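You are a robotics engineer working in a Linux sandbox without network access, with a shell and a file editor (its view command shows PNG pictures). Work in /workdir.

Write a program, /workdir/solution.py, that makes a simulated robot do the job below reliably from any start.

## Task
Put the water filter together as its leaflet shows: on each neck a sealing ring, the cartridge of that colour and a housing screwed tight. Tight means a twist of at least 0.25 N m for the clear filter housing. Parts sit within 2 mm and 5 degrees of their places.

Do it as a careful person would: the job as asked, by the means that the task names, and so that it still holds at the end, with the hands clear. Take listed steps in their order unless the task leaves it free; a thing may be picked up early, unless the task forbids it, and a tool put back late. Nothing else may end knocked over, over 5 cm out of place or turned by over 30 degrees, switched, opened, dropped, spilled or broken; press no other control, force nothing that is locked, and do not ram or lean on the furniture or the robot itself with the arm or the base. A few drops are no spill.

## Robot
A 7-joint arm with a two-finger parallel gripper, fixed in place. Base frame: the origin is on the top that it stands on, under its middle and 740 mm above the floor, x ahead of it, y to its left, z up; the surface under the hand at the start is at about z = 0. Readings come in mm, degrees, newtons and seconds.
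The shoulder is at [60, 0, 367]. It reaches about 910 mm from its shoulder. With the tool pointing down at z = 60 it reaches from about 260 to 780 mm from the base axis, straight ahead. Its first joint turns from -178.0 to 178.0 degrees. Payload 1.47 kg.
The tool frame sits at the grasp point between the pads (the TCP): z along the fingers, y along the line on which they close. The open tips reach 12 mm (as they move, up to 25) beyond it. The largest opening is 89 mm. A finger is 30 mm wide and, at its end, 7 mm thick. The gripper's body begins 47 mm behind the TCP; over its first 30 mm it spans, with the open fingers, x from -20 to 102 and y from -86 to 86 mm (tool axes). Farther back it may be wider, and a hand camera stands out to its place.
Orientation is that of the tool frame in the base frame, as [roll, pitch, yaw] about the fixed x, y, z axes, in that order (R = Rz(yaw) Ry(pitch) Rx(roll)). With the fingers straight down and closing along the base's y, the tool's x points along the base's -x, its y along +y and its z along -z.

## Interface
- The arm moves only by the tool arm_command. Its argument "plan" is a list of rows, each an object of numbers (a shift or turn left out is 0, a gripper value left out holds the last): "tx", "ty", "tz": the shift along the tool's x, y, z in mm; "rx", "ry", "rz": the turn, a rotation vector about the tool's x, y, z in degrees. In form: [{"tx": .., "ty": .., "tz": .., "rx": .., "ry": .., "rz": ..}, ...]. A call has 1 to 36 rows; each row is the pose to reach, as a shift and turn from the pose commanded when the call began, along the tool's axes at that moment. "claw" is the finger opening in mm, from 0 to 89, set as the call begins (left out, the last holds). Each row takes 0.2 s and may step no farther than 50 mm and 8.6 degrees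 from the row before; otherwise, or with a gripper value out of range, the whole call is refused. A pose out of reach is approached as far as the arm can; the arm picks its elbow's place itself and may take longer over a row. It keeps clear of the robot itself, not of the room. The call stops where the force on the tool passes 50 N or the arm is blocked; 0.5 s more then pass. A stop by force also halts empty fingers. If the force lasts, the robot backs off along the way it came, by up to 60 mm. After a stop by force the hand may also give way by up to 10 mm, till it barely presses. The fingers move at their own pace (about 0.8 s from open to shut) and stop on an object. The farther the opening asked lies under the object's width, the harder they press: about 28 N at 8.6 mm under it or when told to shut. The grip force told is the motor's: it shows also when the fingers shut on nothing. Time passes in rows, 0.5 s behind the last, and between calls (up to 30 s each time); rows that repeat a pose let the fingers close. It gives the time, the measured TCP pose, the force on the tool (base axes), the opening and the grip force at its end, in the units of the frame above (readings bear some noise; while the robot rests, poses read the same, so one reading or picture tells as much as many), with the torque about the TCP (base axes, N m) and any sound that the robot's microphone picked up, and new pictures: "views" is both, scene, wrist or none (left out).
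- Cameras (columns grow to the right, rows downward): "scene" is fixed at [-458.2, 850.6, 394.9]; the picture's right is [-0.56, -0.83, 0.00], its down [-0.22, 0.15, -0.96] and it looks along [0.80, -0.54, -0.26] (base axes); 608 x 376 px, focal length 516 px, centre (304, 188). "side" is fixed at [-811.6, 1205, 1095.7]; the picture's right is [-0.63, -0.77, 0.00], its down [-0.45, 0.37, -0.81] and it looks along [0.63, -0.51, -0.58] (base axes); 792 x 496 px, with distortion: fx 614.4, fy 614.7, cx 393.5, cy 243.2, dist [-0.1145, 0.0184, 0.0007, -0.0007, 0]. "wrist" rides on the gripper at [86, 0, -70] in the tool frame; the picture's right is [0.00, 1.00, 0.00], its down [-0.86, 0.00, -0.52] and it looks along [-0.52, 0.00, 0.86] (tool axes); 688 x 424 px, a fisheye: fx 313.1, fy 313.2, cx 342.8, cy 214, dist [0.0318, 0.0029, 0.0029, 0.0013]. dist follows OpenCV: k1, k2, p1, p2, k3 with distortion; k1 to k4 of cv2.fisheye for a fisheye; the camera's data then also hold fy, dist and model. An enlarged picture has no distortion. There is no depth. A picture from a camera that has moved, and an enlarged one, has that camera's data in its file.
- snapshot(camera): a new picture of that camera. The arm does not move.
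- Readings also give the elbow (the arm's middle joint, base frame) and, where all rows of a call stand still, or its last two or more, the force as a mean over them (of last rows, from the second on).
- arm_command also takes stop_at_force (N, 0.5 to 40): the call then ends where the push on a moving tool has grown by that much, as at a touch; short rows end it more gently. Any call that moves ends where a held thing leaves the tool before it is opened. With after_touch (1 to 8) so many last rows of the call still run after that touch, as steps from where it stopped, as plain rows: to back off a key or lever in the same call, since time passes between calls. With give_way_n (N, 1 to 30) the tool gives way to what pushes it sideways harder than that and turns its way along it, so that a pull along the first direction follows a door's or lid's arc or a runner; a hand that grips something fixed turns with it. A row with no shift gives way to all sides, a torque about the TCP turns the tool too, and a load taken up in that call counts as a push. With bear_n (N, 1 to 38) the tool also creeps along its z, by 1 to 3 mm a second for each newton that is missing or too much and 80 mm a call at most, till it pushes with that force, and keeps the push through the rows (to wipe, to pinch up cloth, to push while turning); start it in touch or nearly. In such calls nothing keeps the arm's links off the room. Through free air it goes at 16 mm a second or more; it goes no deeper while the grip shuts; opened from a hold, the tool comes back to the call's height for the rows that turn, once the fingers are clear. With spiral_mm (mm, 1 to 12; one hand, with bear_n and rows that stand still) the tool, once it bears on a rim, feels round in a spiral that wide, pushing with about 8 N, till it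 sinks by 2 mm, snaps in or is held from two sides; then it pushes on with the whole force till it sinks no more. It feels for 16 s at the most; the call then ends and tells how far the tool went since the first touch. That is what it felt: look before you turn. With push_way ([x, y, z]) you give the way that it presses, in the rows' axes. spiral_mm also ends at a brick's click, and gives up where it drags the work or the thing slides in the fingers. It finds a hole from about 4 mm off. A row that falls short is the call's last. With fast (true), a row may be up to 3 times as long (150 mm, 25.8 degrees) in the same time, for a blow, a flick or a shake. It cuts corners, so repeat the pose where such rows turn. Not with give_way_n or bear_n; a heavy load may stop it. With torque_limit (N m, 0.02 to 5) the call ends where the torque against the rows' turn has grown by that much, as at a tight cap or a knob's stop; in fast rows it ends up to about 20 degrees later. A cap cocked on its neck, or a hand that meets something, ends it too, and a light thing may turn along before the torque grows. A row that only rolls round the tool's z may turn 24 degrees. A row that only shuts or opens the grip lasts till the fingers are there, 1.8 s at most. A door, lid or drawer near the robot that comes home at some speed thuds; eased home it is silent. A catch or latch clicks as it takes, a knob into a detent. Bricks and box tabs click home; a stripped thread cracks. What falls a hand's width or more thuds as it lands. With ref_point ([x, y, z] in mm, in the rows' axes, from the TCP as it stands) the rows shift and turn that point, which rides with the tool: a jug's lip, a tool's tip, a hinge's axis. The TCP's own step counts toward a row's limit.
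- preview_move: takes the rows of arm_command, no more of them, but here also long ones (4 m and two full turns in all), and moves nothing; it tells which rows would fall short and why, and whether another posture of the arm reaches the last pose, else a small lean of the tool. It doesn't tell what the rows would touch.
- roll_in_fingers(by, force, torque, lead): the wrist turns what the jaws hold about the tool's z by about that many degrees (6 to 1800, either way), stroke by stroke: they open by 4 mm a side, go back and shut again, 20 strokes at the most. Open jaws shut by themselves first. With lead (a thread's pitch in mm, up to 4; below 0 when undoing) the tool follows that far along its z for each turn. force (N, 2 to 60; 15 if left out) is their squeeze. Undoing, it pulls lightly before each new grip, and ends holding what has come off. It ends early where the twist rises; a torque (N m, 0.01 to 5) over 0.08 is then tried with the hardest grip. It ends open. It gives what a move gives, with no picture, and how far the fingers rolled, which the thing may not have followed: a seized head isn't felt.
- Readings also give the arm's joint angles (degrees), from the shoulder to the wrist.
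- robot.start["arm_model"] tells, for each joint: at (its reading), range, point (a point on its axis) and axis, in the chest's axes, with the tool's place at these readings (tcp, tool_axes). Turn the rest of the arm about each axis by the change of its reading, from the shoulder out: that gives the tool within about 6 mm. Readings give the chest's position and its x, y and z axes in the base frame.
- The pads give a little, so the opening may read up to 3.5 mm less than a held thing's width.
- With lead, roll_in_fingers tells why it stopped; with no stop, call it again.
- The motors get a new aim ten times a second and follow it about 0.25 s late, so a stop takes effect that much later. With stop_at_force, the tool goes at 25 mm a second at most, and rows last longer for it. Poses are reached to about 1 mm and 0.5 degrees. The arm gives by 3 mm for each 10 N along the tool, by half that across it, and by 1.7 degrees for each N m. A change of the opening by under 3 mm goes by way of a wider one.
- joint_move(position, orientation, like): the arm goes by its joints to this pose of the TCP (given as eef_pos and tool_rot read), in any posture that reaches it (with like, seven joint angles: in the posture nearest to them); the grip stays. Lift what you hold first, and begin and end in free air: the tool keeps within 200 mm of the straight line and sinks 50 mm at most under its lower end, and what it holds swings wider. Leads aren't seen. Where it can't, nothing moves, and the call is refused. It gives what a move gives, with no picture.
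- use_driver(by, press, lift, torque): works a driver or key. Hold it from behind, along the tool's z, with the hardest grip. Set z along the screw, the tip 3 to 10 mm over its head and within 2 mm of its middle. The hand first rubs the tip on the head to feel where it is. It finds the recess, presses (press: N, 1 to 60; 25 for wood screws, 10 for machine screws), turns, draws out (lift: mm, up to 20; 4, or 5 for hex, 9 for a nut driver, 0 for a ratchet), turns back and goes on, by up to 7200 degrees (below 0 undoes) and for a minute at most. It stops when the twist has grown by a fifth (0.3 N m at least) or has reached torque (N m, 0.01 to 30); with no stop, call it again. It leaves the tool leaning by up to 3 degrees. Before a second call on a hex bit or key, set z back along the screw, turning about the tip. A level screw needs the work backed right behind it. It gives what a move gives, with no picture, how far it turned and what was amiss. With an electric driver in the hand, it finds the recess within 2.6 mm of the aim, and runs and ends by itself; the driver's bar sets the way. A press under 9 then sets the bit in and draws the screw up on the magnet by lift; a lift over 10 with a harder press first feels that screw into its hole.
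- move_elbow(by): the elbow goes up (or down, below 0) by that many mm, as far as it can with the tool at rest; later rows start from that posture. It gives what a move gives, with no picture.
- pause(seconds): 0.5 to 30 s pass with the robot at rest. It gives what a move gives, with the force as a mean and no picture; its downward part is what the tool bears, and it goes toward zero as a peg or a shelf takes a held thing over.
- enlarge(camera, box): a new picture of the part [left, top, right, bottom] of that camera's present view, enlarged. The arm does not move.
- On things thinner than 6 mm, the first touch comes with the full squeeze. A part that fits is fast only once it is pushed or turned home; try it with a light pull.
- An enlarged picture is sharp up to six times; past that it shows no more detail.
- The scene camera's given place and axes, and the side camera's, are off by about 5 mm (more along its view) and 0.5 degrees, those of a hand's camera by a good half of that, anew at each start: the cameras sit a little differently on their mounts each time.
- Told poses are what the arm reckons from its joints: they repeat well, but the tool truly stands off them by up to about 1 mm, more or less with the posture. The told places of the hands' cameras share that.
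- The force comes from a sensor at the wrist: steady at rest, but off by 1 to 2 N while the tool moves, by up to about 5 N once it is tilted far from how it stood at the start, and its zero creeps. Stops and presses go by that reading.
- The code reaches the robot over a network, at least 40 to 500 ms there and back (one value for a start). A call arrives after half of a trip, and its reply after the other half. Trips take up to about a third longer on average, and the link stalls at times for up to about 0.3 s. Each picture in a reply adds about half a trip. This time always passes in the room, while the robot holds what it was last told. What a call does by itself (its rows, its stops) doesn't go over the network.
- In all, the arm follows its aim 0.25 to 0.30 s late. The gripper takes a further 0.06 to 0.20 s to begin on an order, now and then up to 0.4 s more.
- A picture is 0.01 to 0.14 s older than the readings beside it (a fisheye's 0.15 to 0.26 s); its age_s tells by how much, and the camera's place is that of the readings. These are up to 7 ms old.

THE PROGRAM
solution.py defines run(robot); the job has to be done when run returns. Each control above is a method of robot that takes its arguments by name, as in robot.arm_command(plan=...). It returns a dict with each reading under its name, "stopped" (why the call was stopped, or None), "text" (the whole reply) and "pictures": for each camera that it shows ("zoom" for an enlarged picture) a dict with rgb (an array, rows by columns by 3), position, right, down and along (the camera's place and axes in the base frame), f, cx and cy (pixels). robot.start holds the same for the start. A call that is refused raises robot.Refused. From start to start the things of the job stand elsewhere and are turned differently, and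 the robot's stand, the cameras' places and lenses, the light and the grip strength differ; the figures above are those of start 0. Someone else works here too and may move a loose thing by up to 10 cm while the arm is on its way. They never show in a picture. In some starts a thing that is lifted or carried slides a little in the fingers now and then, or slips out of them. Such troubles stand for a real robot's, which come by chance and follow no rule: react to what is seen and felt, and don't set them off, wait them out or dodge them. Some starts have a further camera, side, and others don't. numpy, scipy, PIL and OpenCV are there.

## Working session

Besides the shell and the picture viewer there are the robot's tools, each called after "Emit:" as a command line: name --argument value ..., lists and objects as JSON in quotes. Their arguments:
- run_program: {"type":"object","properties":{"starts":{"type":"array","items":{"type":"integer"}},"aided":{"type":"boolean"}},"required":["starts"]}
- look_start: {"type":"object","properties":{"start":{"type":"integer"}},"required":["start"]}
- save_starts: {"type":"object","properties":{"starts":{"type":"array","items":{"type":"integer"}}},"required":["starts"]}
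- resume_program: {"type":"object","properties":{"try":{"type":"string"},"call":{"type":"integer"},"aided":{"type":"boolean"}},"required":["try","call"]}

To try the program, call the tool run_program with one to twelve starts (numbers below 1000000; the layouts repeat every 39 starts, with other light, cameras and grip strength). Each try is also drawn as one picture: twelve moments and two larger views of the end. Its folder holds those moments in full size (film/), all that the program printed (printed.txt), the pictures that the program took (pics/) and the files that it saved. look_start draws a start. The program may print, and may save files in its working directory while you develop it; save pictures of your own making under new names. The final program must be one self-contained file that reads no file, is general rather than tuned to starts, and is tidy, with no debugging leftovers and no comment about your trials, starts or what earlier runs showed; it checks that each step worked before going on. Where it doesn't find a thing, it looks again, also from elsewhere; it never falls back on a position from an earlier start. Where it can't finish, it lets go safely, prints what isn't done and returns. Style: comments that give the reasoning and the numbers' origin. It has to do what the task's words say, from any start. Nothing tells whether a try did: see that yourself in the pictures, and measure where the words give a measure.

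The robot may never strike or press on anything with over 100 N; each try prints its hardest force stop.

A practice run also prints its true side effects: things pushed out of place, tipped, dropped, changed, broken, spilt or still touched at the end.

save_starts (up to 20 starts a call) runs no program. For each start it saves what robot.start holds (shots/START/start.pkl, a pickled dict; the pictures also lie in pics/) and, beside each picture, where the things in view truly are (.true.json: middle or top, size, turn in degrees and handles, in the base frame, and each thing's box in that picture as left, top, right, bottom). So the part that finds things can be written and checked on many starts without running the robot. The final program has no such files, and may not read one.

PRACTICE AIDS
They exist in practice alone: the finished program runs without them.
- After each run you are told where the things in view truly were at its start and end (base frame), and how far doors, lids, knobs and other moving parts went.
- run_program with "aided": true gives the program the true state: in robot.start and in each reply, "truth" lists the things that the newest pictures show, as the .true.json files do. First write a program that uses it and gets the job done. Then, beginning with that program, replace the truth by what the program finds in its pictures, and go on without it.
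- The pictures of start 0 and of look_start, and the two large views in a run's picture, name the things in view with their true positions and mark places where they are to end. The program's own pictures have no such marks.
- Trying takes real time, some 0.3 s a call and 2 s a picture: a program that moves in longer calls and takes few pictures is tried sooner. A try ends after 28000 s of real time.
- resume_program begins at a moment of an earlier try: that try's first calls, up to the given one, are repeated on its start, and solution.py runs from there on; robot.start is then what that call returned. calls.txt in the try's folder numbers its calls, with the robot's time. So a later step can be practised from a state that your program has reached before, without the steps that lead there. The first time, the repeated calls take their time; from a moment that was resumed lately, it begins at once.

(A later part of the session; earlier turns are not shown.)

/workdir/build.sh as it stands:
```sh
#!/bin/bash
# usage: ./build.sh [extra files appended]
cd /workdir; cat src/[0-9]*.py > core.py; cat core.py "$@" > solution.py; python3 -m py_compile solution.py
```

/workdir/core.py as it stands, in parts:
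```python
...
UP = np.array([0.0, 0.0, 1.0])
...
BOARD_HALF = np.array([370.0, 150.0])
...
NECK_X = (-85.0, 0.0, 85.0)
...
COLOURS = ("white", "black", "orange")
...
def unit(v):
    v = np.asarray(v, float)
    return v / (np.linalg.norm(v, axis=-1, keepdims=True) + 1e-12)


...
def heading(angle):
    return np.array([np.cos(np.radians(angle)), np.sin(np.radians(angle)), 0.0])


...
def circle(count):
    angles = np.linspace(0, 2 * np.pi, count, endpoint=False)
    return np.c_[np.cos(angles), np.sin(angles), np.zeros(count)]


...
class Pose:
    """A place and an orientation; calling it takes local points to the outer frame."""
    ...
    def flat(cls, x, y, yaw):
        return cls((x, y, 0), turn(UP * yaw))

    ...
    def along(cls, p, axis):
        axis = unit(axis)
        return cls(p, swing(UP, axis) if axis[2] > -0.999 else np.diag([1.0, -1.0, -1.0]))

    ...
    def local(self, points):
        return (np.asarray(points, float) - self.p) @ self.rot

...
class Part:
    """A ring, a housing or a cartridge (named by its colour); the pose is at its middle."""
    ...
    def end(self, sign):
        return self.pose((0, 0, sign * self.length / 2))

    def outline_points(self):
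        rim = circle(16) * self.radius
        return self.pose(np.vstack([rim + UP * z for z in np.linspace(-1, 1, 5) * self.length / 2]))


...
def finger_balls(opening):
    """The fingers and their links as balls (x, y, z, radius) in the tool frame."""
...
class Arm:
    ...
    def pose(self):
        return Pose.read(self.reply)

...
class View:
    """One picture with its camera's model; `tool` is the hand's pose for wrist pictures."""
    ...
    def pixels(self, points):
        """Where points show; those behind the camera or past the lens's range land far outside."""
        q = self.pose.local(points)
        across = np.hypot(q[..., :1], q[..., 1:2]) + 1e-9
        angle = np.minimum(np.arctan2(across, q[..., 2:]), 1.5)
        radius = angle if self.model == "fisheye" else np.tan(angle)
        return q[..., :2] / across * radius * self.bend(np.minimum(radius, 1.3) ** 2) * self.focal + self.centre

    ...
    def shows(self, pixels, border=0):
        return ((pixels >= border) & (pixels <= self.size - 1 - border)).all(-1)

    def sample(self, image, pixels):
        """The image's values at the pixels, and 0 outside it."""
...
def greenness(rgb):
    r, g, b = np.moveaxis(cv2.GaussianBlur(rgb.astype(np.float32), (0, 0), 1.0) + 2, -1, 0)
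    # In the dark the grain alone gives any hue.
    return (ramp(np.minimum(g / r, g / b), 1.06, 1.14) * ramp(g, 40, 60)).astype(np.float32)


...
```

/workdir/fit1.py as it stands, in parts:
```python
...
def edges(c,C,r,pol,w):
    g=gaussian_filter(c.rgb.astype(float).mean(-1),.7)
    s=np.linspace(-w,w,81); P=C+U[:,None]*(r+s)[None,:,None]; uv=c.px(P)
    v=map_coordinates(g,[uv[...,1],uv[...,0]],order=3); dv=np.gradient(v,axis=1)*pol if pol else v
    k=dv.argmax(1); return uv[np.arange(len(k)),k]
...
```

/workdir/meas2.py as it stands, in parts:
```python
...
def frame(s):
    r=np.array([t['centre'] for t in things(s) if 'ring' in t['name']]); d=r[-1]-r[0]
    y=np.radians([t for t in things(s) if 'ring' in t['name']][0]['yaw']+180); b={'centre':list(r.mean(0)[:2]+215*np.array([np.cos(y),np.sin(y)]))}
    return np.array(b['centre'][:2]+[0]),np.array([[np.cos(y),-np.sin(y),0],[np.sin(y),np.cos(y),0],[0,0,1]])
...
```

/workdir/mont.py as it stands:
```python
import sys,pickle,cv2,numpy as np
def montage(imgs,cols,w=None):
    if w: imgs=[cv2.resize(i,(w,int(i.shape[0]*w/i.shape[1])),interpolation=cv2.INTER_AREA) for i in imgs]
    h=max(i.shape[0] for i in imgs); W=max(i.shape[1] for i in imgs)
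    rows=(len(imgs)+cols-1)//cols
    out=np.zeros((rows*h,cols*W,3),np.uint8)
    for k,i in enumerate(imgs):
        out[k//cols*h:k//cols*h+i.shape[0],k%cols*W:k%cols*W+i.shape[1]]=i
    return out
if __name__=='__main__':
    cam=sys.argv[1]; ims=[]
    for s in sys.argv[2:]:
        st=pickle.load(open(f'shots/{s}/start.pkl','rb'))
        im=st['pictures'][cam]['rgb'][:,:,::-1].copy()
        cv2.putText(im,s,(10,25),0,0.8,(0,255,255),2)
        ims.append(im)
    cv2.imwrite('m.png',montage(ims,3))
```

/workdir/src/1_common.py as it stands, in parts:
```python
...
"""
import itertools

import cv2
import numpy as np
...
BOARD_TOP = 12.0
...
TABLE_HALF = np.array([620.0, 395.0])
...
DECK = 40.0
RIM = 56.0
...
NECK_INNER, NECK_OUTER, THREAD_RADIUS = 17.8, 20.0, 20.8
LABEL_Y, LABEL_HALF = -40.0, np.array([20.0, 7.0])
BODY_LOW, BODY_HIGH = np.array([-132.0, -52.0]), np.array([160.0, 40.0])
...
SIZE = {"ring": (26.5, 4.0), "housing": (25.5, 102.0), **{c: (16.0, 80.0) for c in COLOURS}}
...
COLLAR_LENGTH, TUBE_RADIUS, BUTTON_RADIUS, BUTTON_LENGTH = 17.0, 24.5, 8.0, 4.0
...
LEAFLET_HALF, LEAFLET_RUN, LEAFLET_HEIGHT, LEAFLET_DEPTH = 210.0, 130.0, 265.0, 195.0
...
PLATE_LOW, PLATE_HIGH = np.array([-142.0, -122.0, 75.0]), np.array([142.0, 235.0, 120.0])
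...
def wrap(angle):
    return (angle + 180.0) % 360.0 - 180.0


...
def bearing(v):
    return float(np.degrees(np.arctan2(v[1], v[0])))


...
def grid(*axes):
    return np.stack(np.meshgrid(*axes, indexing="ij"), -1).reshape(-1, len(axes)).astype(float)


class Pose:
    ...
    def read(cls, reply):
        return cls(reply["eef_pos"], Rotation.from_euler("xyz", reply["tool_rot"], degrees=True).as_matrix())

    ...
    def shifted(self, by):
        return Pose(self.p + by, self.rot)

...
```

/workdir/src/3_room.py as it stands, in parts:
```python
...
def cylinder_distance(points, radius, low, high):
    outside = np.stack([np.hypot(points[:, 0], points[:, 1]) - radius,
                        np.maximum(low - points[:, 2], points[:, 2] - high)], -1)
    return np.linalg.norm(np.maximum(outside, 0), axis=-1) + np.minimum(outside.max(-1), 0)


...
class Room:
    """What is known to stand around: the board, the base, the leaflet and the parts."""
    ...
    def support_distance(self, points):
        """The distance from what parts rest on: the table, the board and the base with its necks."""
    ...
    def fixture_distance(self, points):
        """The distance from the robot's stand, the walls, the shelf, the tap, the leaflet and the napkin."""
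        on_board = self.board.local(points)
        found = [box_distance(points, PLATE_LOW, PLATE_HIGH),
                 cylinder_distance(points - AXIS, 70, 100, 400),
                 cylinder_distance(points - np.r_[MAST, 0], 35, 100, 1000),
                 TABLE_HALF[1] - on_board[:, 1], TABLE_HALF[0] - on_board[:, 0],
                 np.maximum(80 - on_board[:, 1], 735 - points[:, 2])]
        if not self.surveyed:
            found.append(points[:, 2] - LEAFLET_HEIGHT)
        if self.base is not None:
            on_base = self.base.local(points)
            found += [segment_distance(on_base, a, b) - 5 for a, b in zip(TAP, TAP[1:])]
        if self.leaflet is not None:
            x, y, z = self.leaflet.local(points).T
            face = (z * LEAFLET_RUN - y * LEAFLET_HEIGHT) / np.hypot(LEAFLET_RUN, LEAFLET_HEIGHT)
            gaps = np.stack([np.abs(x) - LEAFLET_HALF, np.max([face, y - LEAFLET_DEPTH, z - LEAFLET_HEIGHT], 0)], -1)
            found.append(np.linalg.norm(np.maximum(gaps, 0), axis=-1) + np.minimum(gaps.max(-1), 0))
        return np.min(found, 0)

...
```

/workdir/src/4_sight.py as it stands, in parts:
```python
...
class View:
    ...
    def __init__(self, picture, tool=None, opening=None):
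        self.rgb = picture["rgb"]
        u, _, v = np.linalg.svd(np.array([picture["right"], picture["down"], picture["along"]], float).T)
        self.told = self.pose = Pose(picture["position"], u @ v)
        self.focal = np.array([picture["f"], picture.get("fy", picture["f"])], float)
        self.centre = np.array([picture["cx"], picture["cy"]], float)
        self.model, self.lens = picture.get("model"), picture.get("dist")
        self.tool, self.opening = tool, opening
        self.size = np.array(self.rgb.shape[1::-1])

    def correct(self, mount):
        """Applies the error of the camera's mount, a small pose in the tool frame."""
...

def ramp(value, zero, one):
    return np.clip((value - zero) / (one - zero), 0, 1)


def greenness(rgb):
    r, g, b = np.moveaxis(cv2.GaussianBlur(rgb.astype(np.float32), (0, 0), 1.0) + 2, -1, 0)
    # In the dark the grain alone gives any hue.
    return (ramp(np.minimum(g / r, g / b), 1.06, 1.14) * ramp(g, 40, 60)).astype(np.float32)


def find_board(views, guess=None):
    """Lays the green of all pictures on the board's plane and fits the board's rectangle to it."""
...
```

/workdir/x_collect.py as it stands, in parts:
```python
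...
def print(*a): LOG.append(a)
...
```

```bash
cd /workdir && cat > ds.py <<'E'
import pickle,glob,numpy as np,core,meas2
from core import *
np.set_printoptions(suppress=True,precision=2,linewidth=170)
def unplain(o):
    if isinstance(o,tuple) and len(o)==3 and isinstance(o[0],str) and o[0]=='pose': return Pose(o[1],o[2])
    if isinstance(o,dict): return {k:unplain(v) for k,v in o.items()}
    if isinstance(o,(list,tuple)): return type(o)(unplain(v) for v in o)
    return o
def mkview(d):
    pic=dict(rgb=d['rgb'],position=d['told'].p,right=d['told'].rot[:,0],down=d['told'].rot[:,1],along=d['told'].rot[:,2],f=d['focal'][0],fy=d['focal'][1],cx=d['centre'][0],cy=d['centre'][1],model=d['model'],dist=d['lens'])
    return View(pic,d['tool'],d['opening'])
def tpart(t):
    kind='ring' if 'sealing' in t['name'] else 'housing' if 'hous' in t['name'] else t['name'].split()[0]
    return Part(kind,Pose.along(t['centre'],heading(t['yaw']+90) if t['tilt']>20 else UP))
RUNS=sorted(f[:-9] for f in glob.glob('runs/01[3-5]*/data.pkl'))
def load(run):
    d=unplain(pickle.load(open(run+'/data.pkl','rb'))); s=int(run.split('start')[1])
    d['s']=s; d['survey']=[mkview(v) for v in d['survey']]; d['base']=[mkview(v) for v in d['base']]
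    d['parts']=[(tpart(t),[mkview(v) for v in vs]) for k,t,vs in d['parts']]
    o,R=meas2.frame(s%39); d['board']=Pose(o,R); d['tbase']=d['board']@Pose((-15,-60,0))
    T=list(d['truth'].values())
    d['tparts']=[tpart(t) for t in T if any(k in t['name'] for k in('sealing','cartr','hous'))]
    d['tleaf']=[t for t in T if 'leaf' in t['name']]
    return d
E
cat > t_col2.py <<'E'
from ds import *
import collections
D=collections.defaultdict(list); G=[]
rng=np.random.default_rng(0)
for run in RUNS:
    d=load(run); B=d['board']; g=[]
    for v in d['survey']:
        im=cv2.GaussianBlur(v.rgb.astype(np.float32),(0,0),0.8)
        P=B(np.c_[rng.uniform(-1,1,(600,2))*BOARD_HALF,np.full(600,12)]); px=v.pixels(P); c=v.sample(im,px)
        ok=v.sample(greenness(v.rgb),px)>0.8; ref=np.median(c[ok],0); g.append(ref)
        im=im*(np.array([100,130,90])/ref).astype(np.float32)
        def add(k,P):
            px=v.pixels(P); px=px[v.shows(px,40)&(px[:,1]<260)]
            if len(px): D[k]+=list(v.sample(im,px))
        D['board']+=list(c[ok][:60]*np.array([100,130,90])/ref)
        add('wood',B(np.c_[rng.uniform(-350,0,30),rng.uniform(-360,-280,30),np.zeros(30)])); add('wood',B(np.c_[rng.uniform(470,560,30),rng.uniform(0,350,30),np.zeros(30)]))
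        for p in d['tparts']:
            if p.kind=='ring': add('ring',p.pose(circle(12)*24+UP*2))
            elif p.kind=='housing':
                add('button',p.pose([(0,0,49.)])); add('tube',p.pose([(0,0,10.)]))
                n=p.pose.local(v.pose.p); n[2]=0; add('collar',p.pose([unit(n)*25.5-UP*43]))
            else: add(p.kind,p.pose(np.outer(np.linspace(-36,36,7),UP)))
        add('deck',d['tbase'](np.c_[[-43,43,-43,43,115],[0,0,25,25,0],np.full(5,40)]))
        for x,k in zip(NECK_X,COLOURS): add('label '+k,d['tbase']([(x,-40,40)]))
        t=d['tleaf'][0]; L=Pose.flat(*t['centre'][:2],t['yaw']); s=rng.uniform(.1,.9,20)
        add('leaflet',L(np.c_[rng.uniform(-190,190,20),-97+130*s,265*s]))
    print(run,np.array(g).round()[:,1],(np.array(g)/np.array(g)[:,1:2]).mean(0),(np.array(g)/np.array(g)[:,1:2]).std(0))
for k,c in D.items():
    c=np.array(c)+2; q=lambda x:np.percentile(x,[5,25,50,75,95])
    print('%-13s'%k,len(c),'g',q(c[:,1]).round(),'r/g',q(c[:,0]/c[:,1]),'b/g',q(c[:,2]/c[:,1]))
E
./build.sh; python3 t_col2.py
```

```text
runs/013_start5 [118. 117. 111. 122. 118. 109. 122. 127.] [0.84 1.   0.74] [0.01 0.   0.01]
runs/014_start16 [130. 133. 136. 133. 111. 120. 120.] [0.85 1.   0.74] [0.01 0.   0.01]
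runs/014_start2 [128. 114. 102. 117. 115.  97. 101. 106.] [0.8  1.   0.76] [0. 0. 0.]
runs/014_start21 [137. 136. 122. 134. 123. 115. 128.] [0.79 1.   0.78] [0.01 0.   0.01]
runs/014_start26 [141. 140. 142. 145. 134. 142. 134. 123.] [0.76 1.   0.81] [0. 0. 0.]
runs/014_start28 [130. 124. 134. 127. 140. 119. 127. 141.] [0.8  1.   0.77] [0.01 0.   0.01]
runs/014_start29 [136. 123. 127. 139. 106. 118.] [0.78 1.   0.78] [0.01 0.   0.01]
runs/014_start31 [121. 101.  95. 130. 120. 132. 134.] [0.8  1.   0.79] [0.01 0.   0.01]
runs/014_start32 [104. 103. 103. 108.  99.  96.  90.  99.] [0.78 1.   0.76] [0.01 0.   0.01]
runs/014_start38 [116. 124. 116. 133. 118. 127. 135. 122.] [0.82 1.   0.76] [0.01 0.   0.  ]
runs/014_start4 [123. 121. 115. 116. 113. 113. 115.] [0.81 1.   0.78] [0. 0. 0.]
runs/014_start6 [135. 120. 118. 131. 123. 122. 119. 130.] [0.75 1.   0.79] [0.01 0.   0.  ]
runs/015_start104 [128. 114. 115. 122. 104.] [0.83 1.   0.77] [0.01 0.   0.  ]
runs/015_start39 [128. 121. 127. 119. 125. 123. 123.] [0.82 1.   0.78] [0.01 0.   0.01]
runs/015_start68 [137. 149. 153. 163.] [0.83 1.   0.79] [0.   0.   0.01]
board         6360 g [ 96. 119. 132. 140. 152.] r/g [0.75 0.76 0.77 0.78 0.8 ] b/g [0.68 0.69 0.7  0.7  0.72]
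wood          1239 g [ 91. 101. 113. 137. 155.] r/g [1.21 1.25 1.29 1.31 1.34] b/g [0.5  0.51 0.53 0.57 0.62]
ring          1587 g [ 60.  69.  75.  82. 105.] r/g [1.15 1.68 1.97 2.16 2.28] b/g [0.66 0.7  0.72 0.73 0.75]
button        102 g [ 87. 107. 122. 135. 151.] r/g [0.55 0.62 0.7  0.76 0.92] b/g [0.92 1.18 1.26 1.33 1.41]
tube          119 g [ 91. 102. 111. 120. 140.] r/g [0.73 0.83 0.89 0.93 0.96] b/g [0.78 0.85 0.9  0.96 1.18]
collar        144 g [ 41.  50.  64.  86. 116.] r/g [0.44 0.54 0.63 0.76 1.  ] b/g [0.82 1.12 1.22 1.31 1.4 ]
leaflet       646 g [101. 157. 197. 214. 233.] r/g [0.92 0.98 1.   1.01 1.03] b/g [0.79 0.8  0.81 0.82 0.84]
orange        242 g [ 49.  76.  96. 118. 173.] r/g [1.38 1.58 1.68 1.71 1.78] b/g [0.23 0.29 0.33 0.41 0.55]
black         286 g [ 15.  35.  46.  79. 113.] r/g [0.95 0.98 0.99 1.01 1.1 ] b/g [0.71 0.81 0.84 0.86 0.87]
deck          117 g [127. 165. 175. 184. 197.] r/g [0.87 0.87 0.88 0.89 0.9 ] b/g [0.87 0.88 0.89 0.9  0.9 ]
label white   24 g [219. 234. 243. 255. 263.] r/g [0.95 0.96 0.98 1.   1.01] b/g [0.82 0.83 0.83 0.85 0.87]
label black   24 g [42. 45. 60. 68. 75.] r/g [0.95 0.99 1.   1.01 1.03] b/g [0.83 0.84 0.85 0.86 0.88]
white         285 g [ 88. 174. 203. 228. 273.] r/g [0.96 0.98 0.99 1.   1.03] b/g [0.74 0.8  0.82 0.83 0.86]
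label orange  14 g [ 93. 108. 124. 132. 140.] r/g [1.55 1.59 1.6  1.66 1.69] b/g [0.29 0.34 0.37 0.39 0.44]
```

```bash
cd /workdir && cat > t_v.py <<'E'
from ds import *
from mont import montage
ims=[]
for run in RUNS:
    d=load(run)
    if d['s'] not in (6,32,26,31,28): continue
    for p,vs in d['parts']:
        if p.tilt>20:
            for v in vs:
                i=v.rgb[:,:,::-1].copy(); cv2.putText(i,str(d['s']),(5,30),0,1,(0,255,255),2)
                e=v.pixels(p.end(1)).astype(int); cv2.circle(i,tuple(e),4,(255,0,255),-1); ims.append(i)
cv2.imwrite('m.png',montage(ims,4,420))
E
python3 t_v.py
```

```text
(no output)
```

View /workdir/m.png

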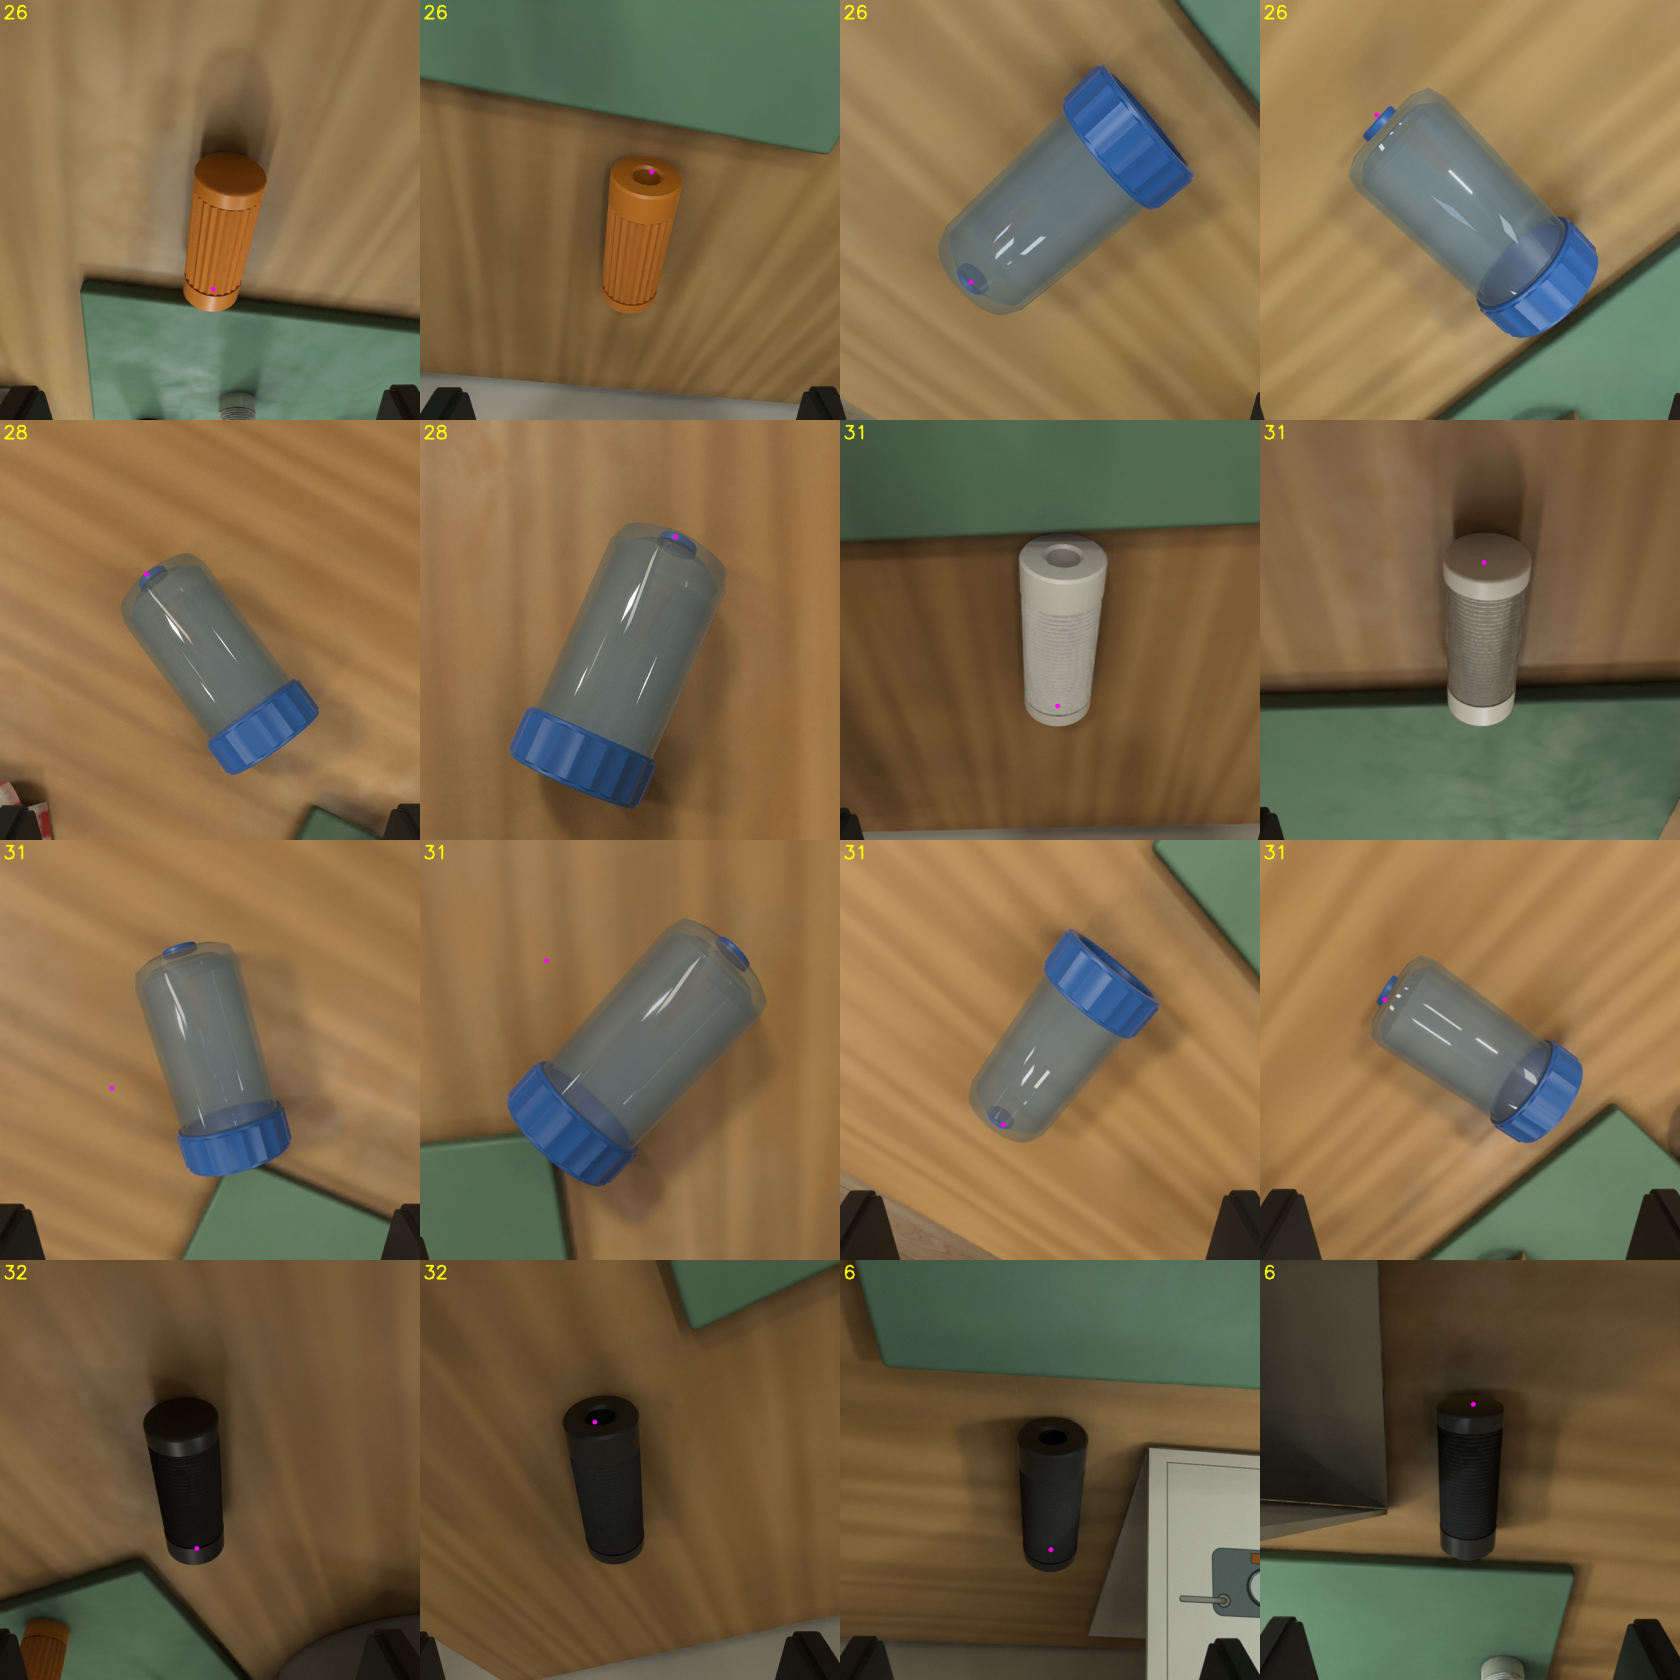

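```bash
cd /workdir && git init -q 2>/dev/null; cat > .gitignore <<'E'
runs
shots
pics
__pycache__
*.png
E
git add -A >/dev/null; git commit -qm wip; git mv src/6_pilot.py src/7_pilot.py
python3 - <<'E'
s=open('src/4_sight.py').read()
i=s.index('def greenness')
view=s[:i]
view=view.replace('''        self.size = np.array(self.rgb.shape[1::-1])
''','''        self.size = np.array(self.rgb.shape[1::-1])
        self.gain = np.ones(3)
''')
view=view.replace('''

def ramp(''','''
    def scale(self, points):
        """Pixels for each mm at the points."""
        return self.focal[0] / np.linalg.norm(points - self.pose.p, axis=-1)

    def paint(self, mask, points):
        """Clears the mask over a convex body, given by points all along its edges."""
        hull = cv2.convexHull(np.clip(self.pixels(points), -3000, 3000).astype(np.int32))
        cv2.fillConvexPoly(mask, hull, 0.0)

    @cached_property
    def free(self):
        """1 where the picture shows the room, 0 on the fingers and outside the fisheye's circle."""
        mask = np.ones(self.rgb.shape[:2], np.float32)
        if self.model == "fisheye":
            mask *= cv2.circle(np.zeros_like(mask), tuple(self.centre.astype(int)), int(self.focal[0] * 1.08), 1.0, -1)
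        if self.tool is not None:
            balls = finger_balls(self.opening)
            for side, low, high in itertools.product((-1, 1), *zip((0, 4), (4, 99))):
                picked = balls[(balls[:, 1] * side > 0) & (balls[:, 3] > low) & (balls[:, 3] <= high)]
                corners = picked[:, None, :3] + (picked[:, None, 3:] + 0.5) * grid(*[(-1, 1)] * 3)
                if low < high:
                    self.paint(mask, self.tool(corners.reshape(-1, 3)))
        return mask

    @cached_property
    def tones(self):
        """Redness, blueness and brightness as logarithms; grey things have neither of the first two."""
        blurred = cv2.GaussianBlur(self.rgb.astype(np.float32), (0, 0), 0.7 if self.model else 1.3)
        r, g, b = np.log(np.moveaxis(blurred * self.gain.astype(np.float32), -1, 0) + 4)
        return np.dstack([r - g, b - g, g])

    @cached_property
    def likeness(self):
        """For each kind of thing, how much each pixel has its colour, from 0 to 1.

        The limits lie between the redness and blueness measured on the things: ring 0.7 and
        -0.15, orange 0.5 and -0.9, wood 0.25 and -0.45, board -0.26 and -0.17, deck -0.13
        and 0.07, the housing's blue -0.45 and 0.4.
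        """
        red, blue, light = np.moveaxis(self.tones, -1, 0)
        light, hue = np.exp(light), np.hypot(red, blue)
        return {"ring": ramp(red, 0.33, 0.48) * ramp(blue, -0.45, -0.3),
                "housing": ramp(blue - red, 0.33, 0.52),
                "orange": ramp(red, 0.3, 0.4) * ramp(blue, -0.55, -0.68),
                "white": ramp(hue, 0.15, 0.09) * ramp(light, 80, 125),
                "black": ramp(hue - 3 / light, 0.14, 0.07) * ramp(light, 120, 85),
                "deck": ramp(np.hypot(red + 0.13, blue - 0.07), 0.1, 0.06) * ramp(light, 70, 110)}


def ramp(''')
view=view.replace('''            for side, low, high in itertools.product((-1, 1), *zip((0, 4), (4, 99))):
                picked = balls[(balls[:, 1] * side > 0) & (balls[:, 3] > low) & (balls[:, 3] <= high)]
                corners = picked[:, None, :3] + (picked[:, None, 3:] + 0.5) * grid(*[(-1, 1)] * 3)
                if low < high:
                    self.paint(mask, self.tool(corners.reshape(-1, 3)))
''','''            for side, radius in itertools.product((-1, 1), set(balls[:, 3])):
                picked = balls[(balls[:, 1] * side > 0) & (balls[:, 3] == radius), :3]
                corners = picked[:, None] + (radius + 0.5) * grid(*[(-1, 1)] * 3)
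                self.paint(mask, self.tool(corners.reshape(-1, 3)))
''')
open('src/4_sight.py','w').write(view.rstrip()+'\n')
open('src/5_find.py','w').write('\n\n# ---------------------------------------------------------------- finding things by their colours\n\n'+s[i:]+'''

def white_balance(views, board):
    """Gains that bring the board to its green in white light, which leaves grey things grey."""
    points = board(grid(np.linspace(-350, 350, 30), np.linspace(-130, 130, 12), [BOARD_TOP]))
    greens = [view.sample(view.rgb, view.pixels(points))[view.sample(greenness(view.rgb), view.pixels(points)) > 0.8]
              for view in views]
    return np.array([100.0, 130.0, 109.0]) / np.median(np.vstack(greens), 0)


def silhouette(eyes, radius, low, high, count):
    """The outline of a cylinder on the z axis as seen from each eye: points and their tangents."""
    facing = np.arctan2(eyes[:, 1:2], eyes[:, :1])
    grazing = np.arccos(np.minimum(radius / np.hypot(eyes[:, :1], eyes[:, 1:2]), 1))
    shares = (np.arange(count) + 0.5) / count * 2 - 1
    angles, heights = [], []
    for z, outward in ((low, -1), (high, 1)):
        # An end that faces the eye adds its far edge, the other end its near edge.
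        angles.append(facing + np.where((eyes[:, 2:] - z) * outward > 0, np.pi + shares * (np.pi - grazing), shares * grazing))
        heights.append(np.full(count, z))
    along = max(1, int(count * (high - low) / (3 * radius)))
    for side in (-1, 1):
        angles.append(facing + side * grazing + np.zeros(along))
        heights.append(low + (high - low) * (np.arange(along) + 0.5) / along)
    cos, sin = np.cos(np.hstack(angles)), np.sin(np.hstack(angles))
    tangents = np.dstack([-sin, cos, 0 * cos])
    tangents[:, 2 * count:] = UP
    return np.dstack([radius * cos, radius * sin, np.hstack(heights) + 0 * cos]), tangents


def part_pattern(kind, eyes):
    """Groups of points of a part's frame, each with a weight: above 0 in its colour, below 0 beside it."""
    radius, length = SIZE[kind]
    if kind == "ring":
        return [(circle(20) * 24, 1.0), (circle(14) * 32, -0.6), (circle(8) * 15, -0.4)]
    if kind == "housing":
        mouth = -length / 2
        collar = np.vstack([circle(12) * 23.5 + UP * (mouth + z) for z in (4, 13)])
        return [(collar, 0.75), (circle(3) * 3 + UP * (length / 2 - 2), 0.25),
                (silhouette(eyes, radius + 5, mouth - 5, mouth + COLLAR_LENGTH + 5, 8)[0], -0.7)]
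    return [(silhouette(eyes, radius - 4, 4 - length / 2, length / 2 - 4, 6)[0], 1.0),
            (silhouette(eyes, radius + 4, -4 - length / 2, length / 2 + 4, 6)[0], -0.8)]


def base_pattern(_):
    deck = grid(np.linspace(-120, 150, 19), (-26, 30), [DECK])
    beside = np.vstack([grid(np.linspace(-120, 150, 10), (BODY_LOW[1] - 30, BODY_HIGH[1] + 30), [DECK]),
                        grid((BODY_LOW[0] - 25, BODY_HIGH[0] + 25), (-35, -15, 5, 25), [DECK])])
    labels = np.vstack([grid(x + np.linspace(-16, 16, 5), LABEL_Y + np.array([-3, 3]), [DECK]) for x in NECK_X])
    between = grid((-120, -50, -35, 35, 50, 120, 135, 150), (LABEL_Y, 0), [DECK])
    necks = np.vstack([circle(8) * NECK_OUTER + (x, 0, RIM - 3) for x in NECK_X])
    return [(deck, 0.5), (between, 0.5), (beside, -0.5), (labels, -0.3), (necks, -0.2)]


def leaflet_face(across, up):
    """Points of the leaflet's face, at mm across it and at shares of its height."""
    x, share = grid(across, up).T
    return np.c_[x, share * LEAFLET_RUN, share * LEAFLET_HEIGHT]


def leaflet_pattern(_):
    across, up = np.linspace(-1, 1, 15) * (LEAFLET_HALF - 5), np.linspace(0.3, 0.9, 8)
    inside = np.vstack([leaflet_face(across, [0.02]), leaflet_face(across[[0, -1]], up)])
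    beside = np.vstack([leaflet_face(across, [0.0]) - (0, 8, 0), leaflet_face(across[[0, -1]] * 1.05, up)])
    return [(leaflet_face(across, up), 0.4), (inside, 0.6), (beside, -0.6)]


class Evidence:
    """How much of one colour several pictures show at given points."""

    def __init__(self, views, colour, masks=None, blur=0.0):
        self.views = views
        masks = masks or [view.free for view in views]
        self.maps = [np.dstack([view.likeness[colour] * mask, mask]).astype(np.float32) for view, mask in zip(views, masks)]
        if blur:
            self.maps = [cv2.GaussianBlur(image, (0, 0), blur) for image in self.maps]

    def share(self, points, widen):
        """The share of the pictures that show the colour within `widen` pixels of each point."""
        kernel = cv2.getStructuringElement(cv2.MORPH_ELLIPSE, (2 * widen + 1,) * 2)
        total = sum(view.sample(cv2.dilate(image, kernel), view.pixels(points)) for view, image in zip(self.views, self.maps))
        return total[..., 0] / (total[..., 1] + 0.7)

    def match(self, pattern, places, turns):
        """How well the pattern fits at each of many poses: near 1 at best, near 0 on anything even."""
        totals = 0
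        for view, image in zip(self.views, self.maps):
            groups = pattern(np.einsum("nij,ni->nj", turns, view.pose.p - places))
            totals = totals + np.array([view.sample(image, view.pixels(points @ turns.transpose(0, 2, 1) + places[:, None])).mean(1)
                                        for points, _ in groups])
        return np.array([weight for _, weight in groups]) @ (totals[..., 0] / (totals[..., 1] + 0.2))

    def search(self, pattern, start, shift, angle, rounds=7, count=300):
        """The best pose near `start` and its match, by random trials that close in on the best so far."""
        random = np.random.default_rng(0)
        places, turns, matches = start.p[None], start.rot[None], np.array([-9.0])
        for step in range(rounds):
            size = 0.6 ** step
            parents = random.integers(len(places), size=count * (3 if step == 0 else 1))
            moved = places[parents] + random.normal(size=(len(parents), 3)) * shift * size
            turned = Rotation.from_rotvec(random.normal(size=(len(parents), 3)) * angle * size, degrees=True).as_matrix() @ turns[parents]
            places, turns = np.vstack([places, moved]), np.vstack([turns, turned])
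            matches = np.r_[matches, self.match(pattern, moved, turned)]
            best = np.argsort(-matches)[:max(3, 20 - 3 * step)]
            places, turns, matches = places[best], turns[best], matches[best]
        return Pose(places[0], turns[0]), matches[0]


def table_points(board, step, heights):
    return board(grid(*(np.arange(-h, h, step) for h in TABLE_HALF), heights))


def find_base(views, board):
    evidence = Evidence(views, "deck", blur=1.5)
    points = table_points(board, 6.0, [DECK])
    points = points[(evidence.share(points, 1) > 0.55) & (board.local(points)[:, 0] > -450)]
    if len(points) < 100:
        return None
    middle = np.median(points, 0)
    along = bearing(np.linalg.svd(points - middle, full_matrices=False)[2][0])
    tries = [evidence.search(base_pattern, Pose.flat(*middle[:2], along + flip), (18, 18, 0), (0, 0, 6)) for flip in (0, 180)]
    base, match = max(tries, key=lambda found: found[1])
    return base if match > 0.45 else None


def find_leaflet(views, board):
    """The leaflet stands behind the board and faces it; the pose is at the middle of its lower edge."""
    start = board @ Pose((0, BOARD_HALF[1] + 40, 0))
    leaflet, match = Evidence(views, "white", blur=1.5).search(leaflet_pattern, start, (70, 70, 0), (0, 0, 5), rounds=9)
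    return leaflet if match > 0.45 else None


def find_napkin(views, board):
    """The checked napkin is red and white close together; gives its middle and its radius."""
    points = table_points(board, 8.0, [12.0])
    share = np.minimum(*(Evidence(views, colour).share(points, 6) for colour in ("ring", "white")))
    points = points[(share > 0.55) & (np.abs(board.local(points)[:, :2]) > BOARD_HALF - 10).any(1)]
    if len(points) < 60:
        return None
    middle = np.median(points, 0)
    reach = np.linalg.norm(points - middle, axis=1)
    return middle * (1, 1, 0), float(np.percentile(reach[reach < 160], 97))


def open_masks(views, room):
    """Leaves out the black plate and the printed leaflet, which have the parts' colours."""
    plate = grid(*(np.linspace(low - 8, high + 8, 6) for low, high in zip(PLATE_LOW, PLATE_HIGH)))
    masks = [view.free.copy() for view in views]
    for view, mask in zip(views, masks):
        view.paint(mask, plate)
        if room.leaflet is not None:
            for low in np.arange(0, 1, 0.25):
                view.paint(mask, room.leaflet(leaflet_face(np.linspace(-1, 1, 12) * (LEAFLET_HALF + 4), [low, low + 0.26])))
    return masks


def find_parts(views, masks, room, kind, wanted):
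    """Up to `wanted` parts of a kind, in any pose, the clearest first."""
    evidence = Evidence(views, kind, masks, blur=1.0)
    points = table_points(room.board, 8.0, np.arange(6.0, 80, 12))
    points = points[(room.support_distance(points) > 0) & (room.fixture_distance(points) > 0)]
    shares = evidence.share(points, 4)
    points, shares = points[shares > 0.45], shares[shares > 0.45]
    found = []
    for _ in range(wanted + 6):
        if len(points) == 0 or sum(match > 0.6 for _, match in found) >= wanted:
            break
        # Among equally good points, the middle of the biggest cluster is the likeliest part.
        top = np.argsort(-shares)[:400]
        crowd = (np.linalg.norm(points[top, None] - points[top], axis=2) < 30).sum(1)
        seed = points[top[np.argmax(shares[top] * np.minimum(crowd, 40))]]
        pose, match = search_part(evidence, room, kind, seed)
        if match > 0.35 and all(np.linalg.norm(pose.p - other.pose.p) > 25 for other, _ in found):
            found.append((Part(kind, pose), match))
        keep = (np.linalg.norm(points - seed, axis=1) > 30) & (
            cylinder_distance(pose.local(points), SIZE[kind][0], -SIZE[kind][1] / 2, SIZE[kind][1] / 2) > (25 if match > 0.35 else 0))
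        points, shares = points[keep], shares[keep]
    return sorted(found, key=lambda item: -item[1])[:wanted]


def search_part(evidence, room, kind, seed):
    """The best pose of a part near a point of its colour: standing, lying or anything between."""
    radius, length = SIZE[kind]
    # The colour of a housing is at its collar, so its pose is searched about that.
    anchor = UP * (-43.0 if kind == "housing" else 0.0)

    def pattern(eyes):
        return [(points - anchor, weight) for points, weight in part_pattern(kind, eyes + anchor)]

    floor = room.floor(seed)[0]
    standing = Pose(np.r_[seed[:2], floor + length / 2] + anchor)
    lying = Pose.along(np.r_[seed[:2], floor + radius], heading(0))
    tries = [evidence.search(pattern, standing, (16, 16, 4), 0.0, rounds=4, count=80),
             evidence.search(pattern, lying, (14, 14, 2), (0, 0, 120), rounds=5, count=150)]
    pose, match = max(tries, key=lambda found: found[1])
    tries = [evidence.search(pattern, pose, 3.0, 4.0, rounds=4, count=80)]
    if match < 0.6:
        tries.append(evidence.search(pattern, Pose(seed), 14.0, 70.0, rounds=8, count=200))
    pose, match = max(tries, key=lambda found: found[1])
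    return Pose.along(pose(-anchor), pose.z), match
''')
s=open('src/1_common.py').read()
s=s.replace("import itertools\n","import itertools\nfrom functools import cached_property\n")
open('src/1_common.py','w').write(s)
s=open('src/3_room.py').read()
s=s.replace('''        if not self.surveyed:''','''        if self.napkin is not None:
            found.append(cylinder_distance(points - self.napkin[0], self.napkin[1], 0, 30))
        if not self.surveyed:''')
open('src/3_room.py','w').write(s)
E
cat > t_find.py <<'E'
from ds import *
import sys,time
np.set_printoptions(precision=0)
for run in RUNS:
    d=load(run)
    if len(sys.argv)>1 and str(d['s']) not in sys.argv[1:]: continue
    V=d['survey']; t=time.time(); room=Room(); room.surveyed=True
    room.board=find_board(V,d['board'].shifted((10,-10,0))); g=white_balance(V,room.board)
    for v in V: v.gain=g
    room.base=find_base(V,room.board); room.leaflet=find_leaflet(V,room.board); room.napkin=find_napkin(V,room.board)
    e=lambda a,b:None if a is None else (b.local(a.p)[:2].round().tolist(),round(wrap(a.yaw-b.yaw),1))
    tl=d['tleaf'][0]; L=Pose.flat(*tl['centre'][:2],tl['yaw'])@Pose((0,-97,0))
    print(d['s'],'board',e(room.board,d['board']),'base',e(room.base,d['tbase']),'leaf',e(room.leaflet,L),'nap',room.napkin and (d['board'].local(room.napkin[0])[:2],round(room.napkin[1])),'t',round(time.time()-t,1))
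    masks=open_masks(V,room); out=[]
    for kind,n in (('ring',3),('white',1),('black',1),('orange',1),('housing',3)):
        F=find_parts(V,masks,room,kind,n)
        if len(F)<n: out.append('MISSING '+kind)
        for p,m in F:
            q=min((q for q in d['tparts'] if q.kind==kind),key=lambda q:np.linalg.norm(q.pose.p-p.pose.p))
            out.append('%s %.2f e%.0f t%.0f'%(kind[:2],m,np.linalg.norm(q.pose.p-p.pose.p),abs(min(p.tilt,180-p.tilt)-q.tilt)))
    print('    ',' | '.join(out),'t',round(time.time()-t,1))
E
./build.sh; python3 t_find.py
```

```text
5 board ([-2.0, -1.0], 0.0) base ([-1.0, -2.0], 0.4) leaf ([-2.0, 5.0], -0.3) nap (array([-510.,  -53.]), 129) t 2.5
     ri 0.81 e4 t2 | ri 0.81 e4 t2 | ri 0.81 e3 t3 | wh 0.79 e7 t2 | bl 0.67 e5 t5 | or 0.65 e3 t1 | ho 0.61 e2 t2 | ho 0.60 e83 t4 | ho 0.59 e6 t2 t 7.6
16 board ([-3.0, -2.0], -0.0) base ([1.0, -2.0], -0.2) leaf ([-1.0, 3.0], -0.4) nap (array([-507.,  -32.]), 128) t 1.3
     ri 0.86 e3 t2 | ri 0.85 e3 t1 | ri 0.82 e3 t4 | wh 0.53 e621 t41 | bl 0.68 e5 t2 | or 0.61 e3 t3 | ho 0.64 e82 t1 | ho 0.63 e2 t2 | ho 0.61 e4 t3 t 5.5
2 board ([-2.0, 2.0], 0.2) base ([-2.0, 2.0], 0.3) leaf ([3.0, 10.0], 0.7) nap (array([-501.,  -34.]), 136) t 3.1
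     ri 0.87 e3 t1 | ri 0.86 e5 t1 | ri 0.82 e4 t2 | wh 0.88 e5 t2 | bl 0.68 e3 t4 | or 0.92 e3 t1 | ho 0.60 e4 t4 | ho 0.60 e4 t2 | ho 0.59 e5 t2 t 7.1
21 board ([1.0, 3.0], -0.0) base ([2.0, 1.0], -0.4) leaf ([1.0, 6.0], 0.6) nap (array([-507.,  -40.]), 129) t 1.5
     ri 0.91 e2 t2 | ri 0.89 e2 t1 | ri 0.84 e2 t1 | wh 0.78 e6 t1 | bl 0.68 e2 t1 | or 0.78 e1 t2 | ho 0.64 e3 t1 | ho 0.49 e2 t2 | ho 0.47 e4 t2 t 4.3
26 board ([-3.0, 0.0], 0.2) base ([-2.0, -0.0], 0.5) leaf ([-2.0, 7.0], 0.1) nap (array([-514.,  -32.]), 126) t 1.4
     ri 0.88 e3 t1 | ri 0.88 e3 t2 | ri 0.87 e3 t2 | wh 0.78 e7 t0 | bl 0.74 e7 t5 | or 0.93 e2 t1 | ho 0.70 e82 t4 | ho 0.63 e4 t2 | ho 0.62 e3 t1 t 4.1
28 board ([-3.0, -1.0], 0.0) base ([1.0, -1.0], 0.1) leaf ([-1.0, 6.0], 0.2) nap (array([-503.,  -52.]), 132) t 1.6
     ri 0.83 e3 t1 | ri 0.83 e2 t2 | ri 0.83 e3 t2 | wh 0.87 e7 t3 | bl 0.82 e5 t2 | or 0.88 e4 t1 | ho 0.65 e81 t88 | ho 0.64 e3 t1 | ho 0.59 e5 t0 t 6.1
29 board ([-3.0, -0.0], 0.3) base ([-3.0, 1.0], 0.3) leaf ([1.0, 6.0], 0.4) nap (array([-504.,  -54.]), 137) t 1.3
     ri 0.91 e4 t2 | ri 0.83 e4 t4 | ri 0.83 e4 t4 | wh 0.79 e4 t2 | bl 0.80 e3 t1 | or 0.86 e7 t3 | ho 0.59 e4 t3 | ho 0.58 e3 t2 | ho 0.53 e4 t1 t 4.6
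31 board ([-2.0, 1.0], 0.5) base ([-1.0, 1.0], 0.5) leaf ([-2.0, 7.0], 0.8) nap (array([-495.,  -61.]), 139) t 1.7
     ri 0.88 e2 t1 | ri 0.86 e3 t1 | ri 0.85 e3 t0 | wh 0.80 e2 t10 | bl 0.79 e5 t1 | or 0.72 e4 t5 | ho 0.68 e81 t3 | ho 0.67 e5 t3 | ho 0.67 e81 t3 t 7.2
32 board ([-1.0, 3.0], 0.0) base ([0.0, 3.0], 0.2) leaf ([3.0, 9.0], 0.0) nap (array([-493.,  -32.]), 133) t 1.7
     ri 0.91 e6 t3 | ri 0.88 e6 t2 | ri 0.75 e6 t3 | wh 0.87 e4 t1 | bl 0.63 e9 t28 | or 0.85 e8 t2 | ho 0.63 e10 t2 | ho 0.60 e4 t2 | ho 0.54 e7 t2 t 5.5
38 board ([1.0, -3.0], -0.3) base ([-1.0, -2.0], 0.3) leaf ([-4.0, 2.0], -0.3) nap (array([-499.,  -52.]), 125) t 1.6
     ri 0.81 e4 t2 | ri 0.79 e4 t2 | ri 0.78 e4 t1 | wh 0.76 e6 t4 | bl 0.65 e6 t5 | or 0.73 e2 t4 | ho 0.63 e5 t2 | ho 0.59 e5 t2 | ho 0.52 e1 t3 t 5.3
4 board ([-3.0, -1.0], -0.0) base ([-1.0, -0.0], -0.0) leaf ([2.0, 7.0], 0.2) nap (array([-487.,  -68.]), 140) t 1.3
     ri 0.84 e2 t1 | ri 0.83 e3 t0 | ri 0.81 e2 t2 | wh 0.74 e2 t7 | bl 0.80 e7 t0 | or 0.88 e3 t4 | ho 0.64 e6 t1 | ho 0.64 e83 t2 | ho 0.61 e3 t1 t 5.5
6 board ([-2.0, 2.0], -0.1) base ([-2.0, 1.0], 0.7) leaf ([-0.0, 7.0], -0.8) nap (array([-502.,  -40.]), 122) t 1.6
     ri 0.84 e4 t2 | ri 0.82 e4 t1 | ri 0.69 e5 t3 | wh 0.81 e6 t2 | bl 0.65 e10 t19 | or 0.84 e2 t2 | ho 0.62 e4 t2 | ho 0.54 e7 t2 | ho 0.52 e7 t0 t 6.9
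104 board ([-5.0, -1.0], -0.1) base ([-4.0, -1.0], 0.6) leaf ([-3.0, 7.0], 0.2) nap (array([-509.,  -39.]), 131) t 1.1
     ri 0.91 e5 t2 | ri 0.91 e5 t3 | ri 0.91 e6 t4 | wh 0.88 e3 t0 | bl 0.84 e1 t2 | or 0.85 e6 t3 | ho 0.71 e82 t3 | ho 0.61 e4 t3 | ho 0.60 e6 t2 t 5.3
39 board ([-2.0, 4.0], -0.1) base ([-2.0, 1.0], 0.4) leaf ([-2.0, 9.0], -0.1) nap (array([-502.,  -63.]), 144) t 1.7
     ri 0.84 e5 t0 | ri 0.83 e4 t2 | ri 0.82 e4 t2 | wh 0.83 e8 t1 | bl 0.79 e5 t2 | or 0.88 e2 t2 | ho 0.64 e4 t1 | ho 0.63 e5 t0 | ho 0.55 e7 t1 t 5.1
68 board ([-4.0, -1.0], -0.0) base ([-2.0, -1.0], 0.3) leaf ([-1.0, 4.0], 0.3) nap (array([-512.,  -44.]), 132) t 0.8
     ri 0.89 e0 t2 | ri 0.88 e1 t2 | ri 0.87 e2 t3 | wh 0.59 e382 t66 | bl 0.86 e4 t2 | or 0.77 e2 t5 | ho 0.59 e3 t0 | ho 0.59 e1 t2 | ho 0.55 e5 t2 t 3.9bash: git: command not found
bash: git: command not found
bash: git: command not found
```

```bash
cd /workdir && mv src/6_pilot.py src/7_pilot.py; rm .gitignore; cat > t_v.py <<'E'
from ds import *
from mont import montage
import sys
d=load([r for r in RUNS if r.endswith('start'+sys.argv[1])][0]); kind=sys.argv[2]
V=d['survey']; room=Room(); room.surveyed=True
room.board=find_board(V,d['board'].shifted((10,-10,0))); g=white_balance(V,room.board)
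for v in V: v.gain=g
room.base=find_base(V,room.board); room.leaflet=find_leaflet(V,room.board); room.napkin=find_napkin(V,room.board)
masks=open_masks(V,room); F=find_parts(V,masks,room,kind,3); print([(p.pose.p,p.tilt,m) for p,m in F])
ims=[]
for v,m in zip(V,masks):
    i=v.rgb[:,:,::-1].astype(float); i[...,0]+=(1-m)*80; i[...,2]+=v.likeness[kind]*m*120; i[...,1]*=1-.5*v.likeness[kind]*m; i=np.clip(i,0,255).astype(np.uint8).copy()
    for p,_ in F:
        for e in v.pixels(p.outline_points()).astype(int): cv2.circle(i,tuple(e),1,(0,255,255),-1)
    ims.append(i)
cv2.imwrite('m.png',montage(ims,3,560))
E
python3 t_v.py 16 white
```

```text
[(array([ 176.3 , -389.15,   58.86]), 0.5078631863810315, np.float64(0.7425560027360916)), (array([-423.51, -235.37,   28.89]), 138.8469444044059, np.float64(0.5280537843704223)), (array([228.62, -65.14,  49.16]), 120.32708221489533, np.float64(0.5036694645881653))]
```

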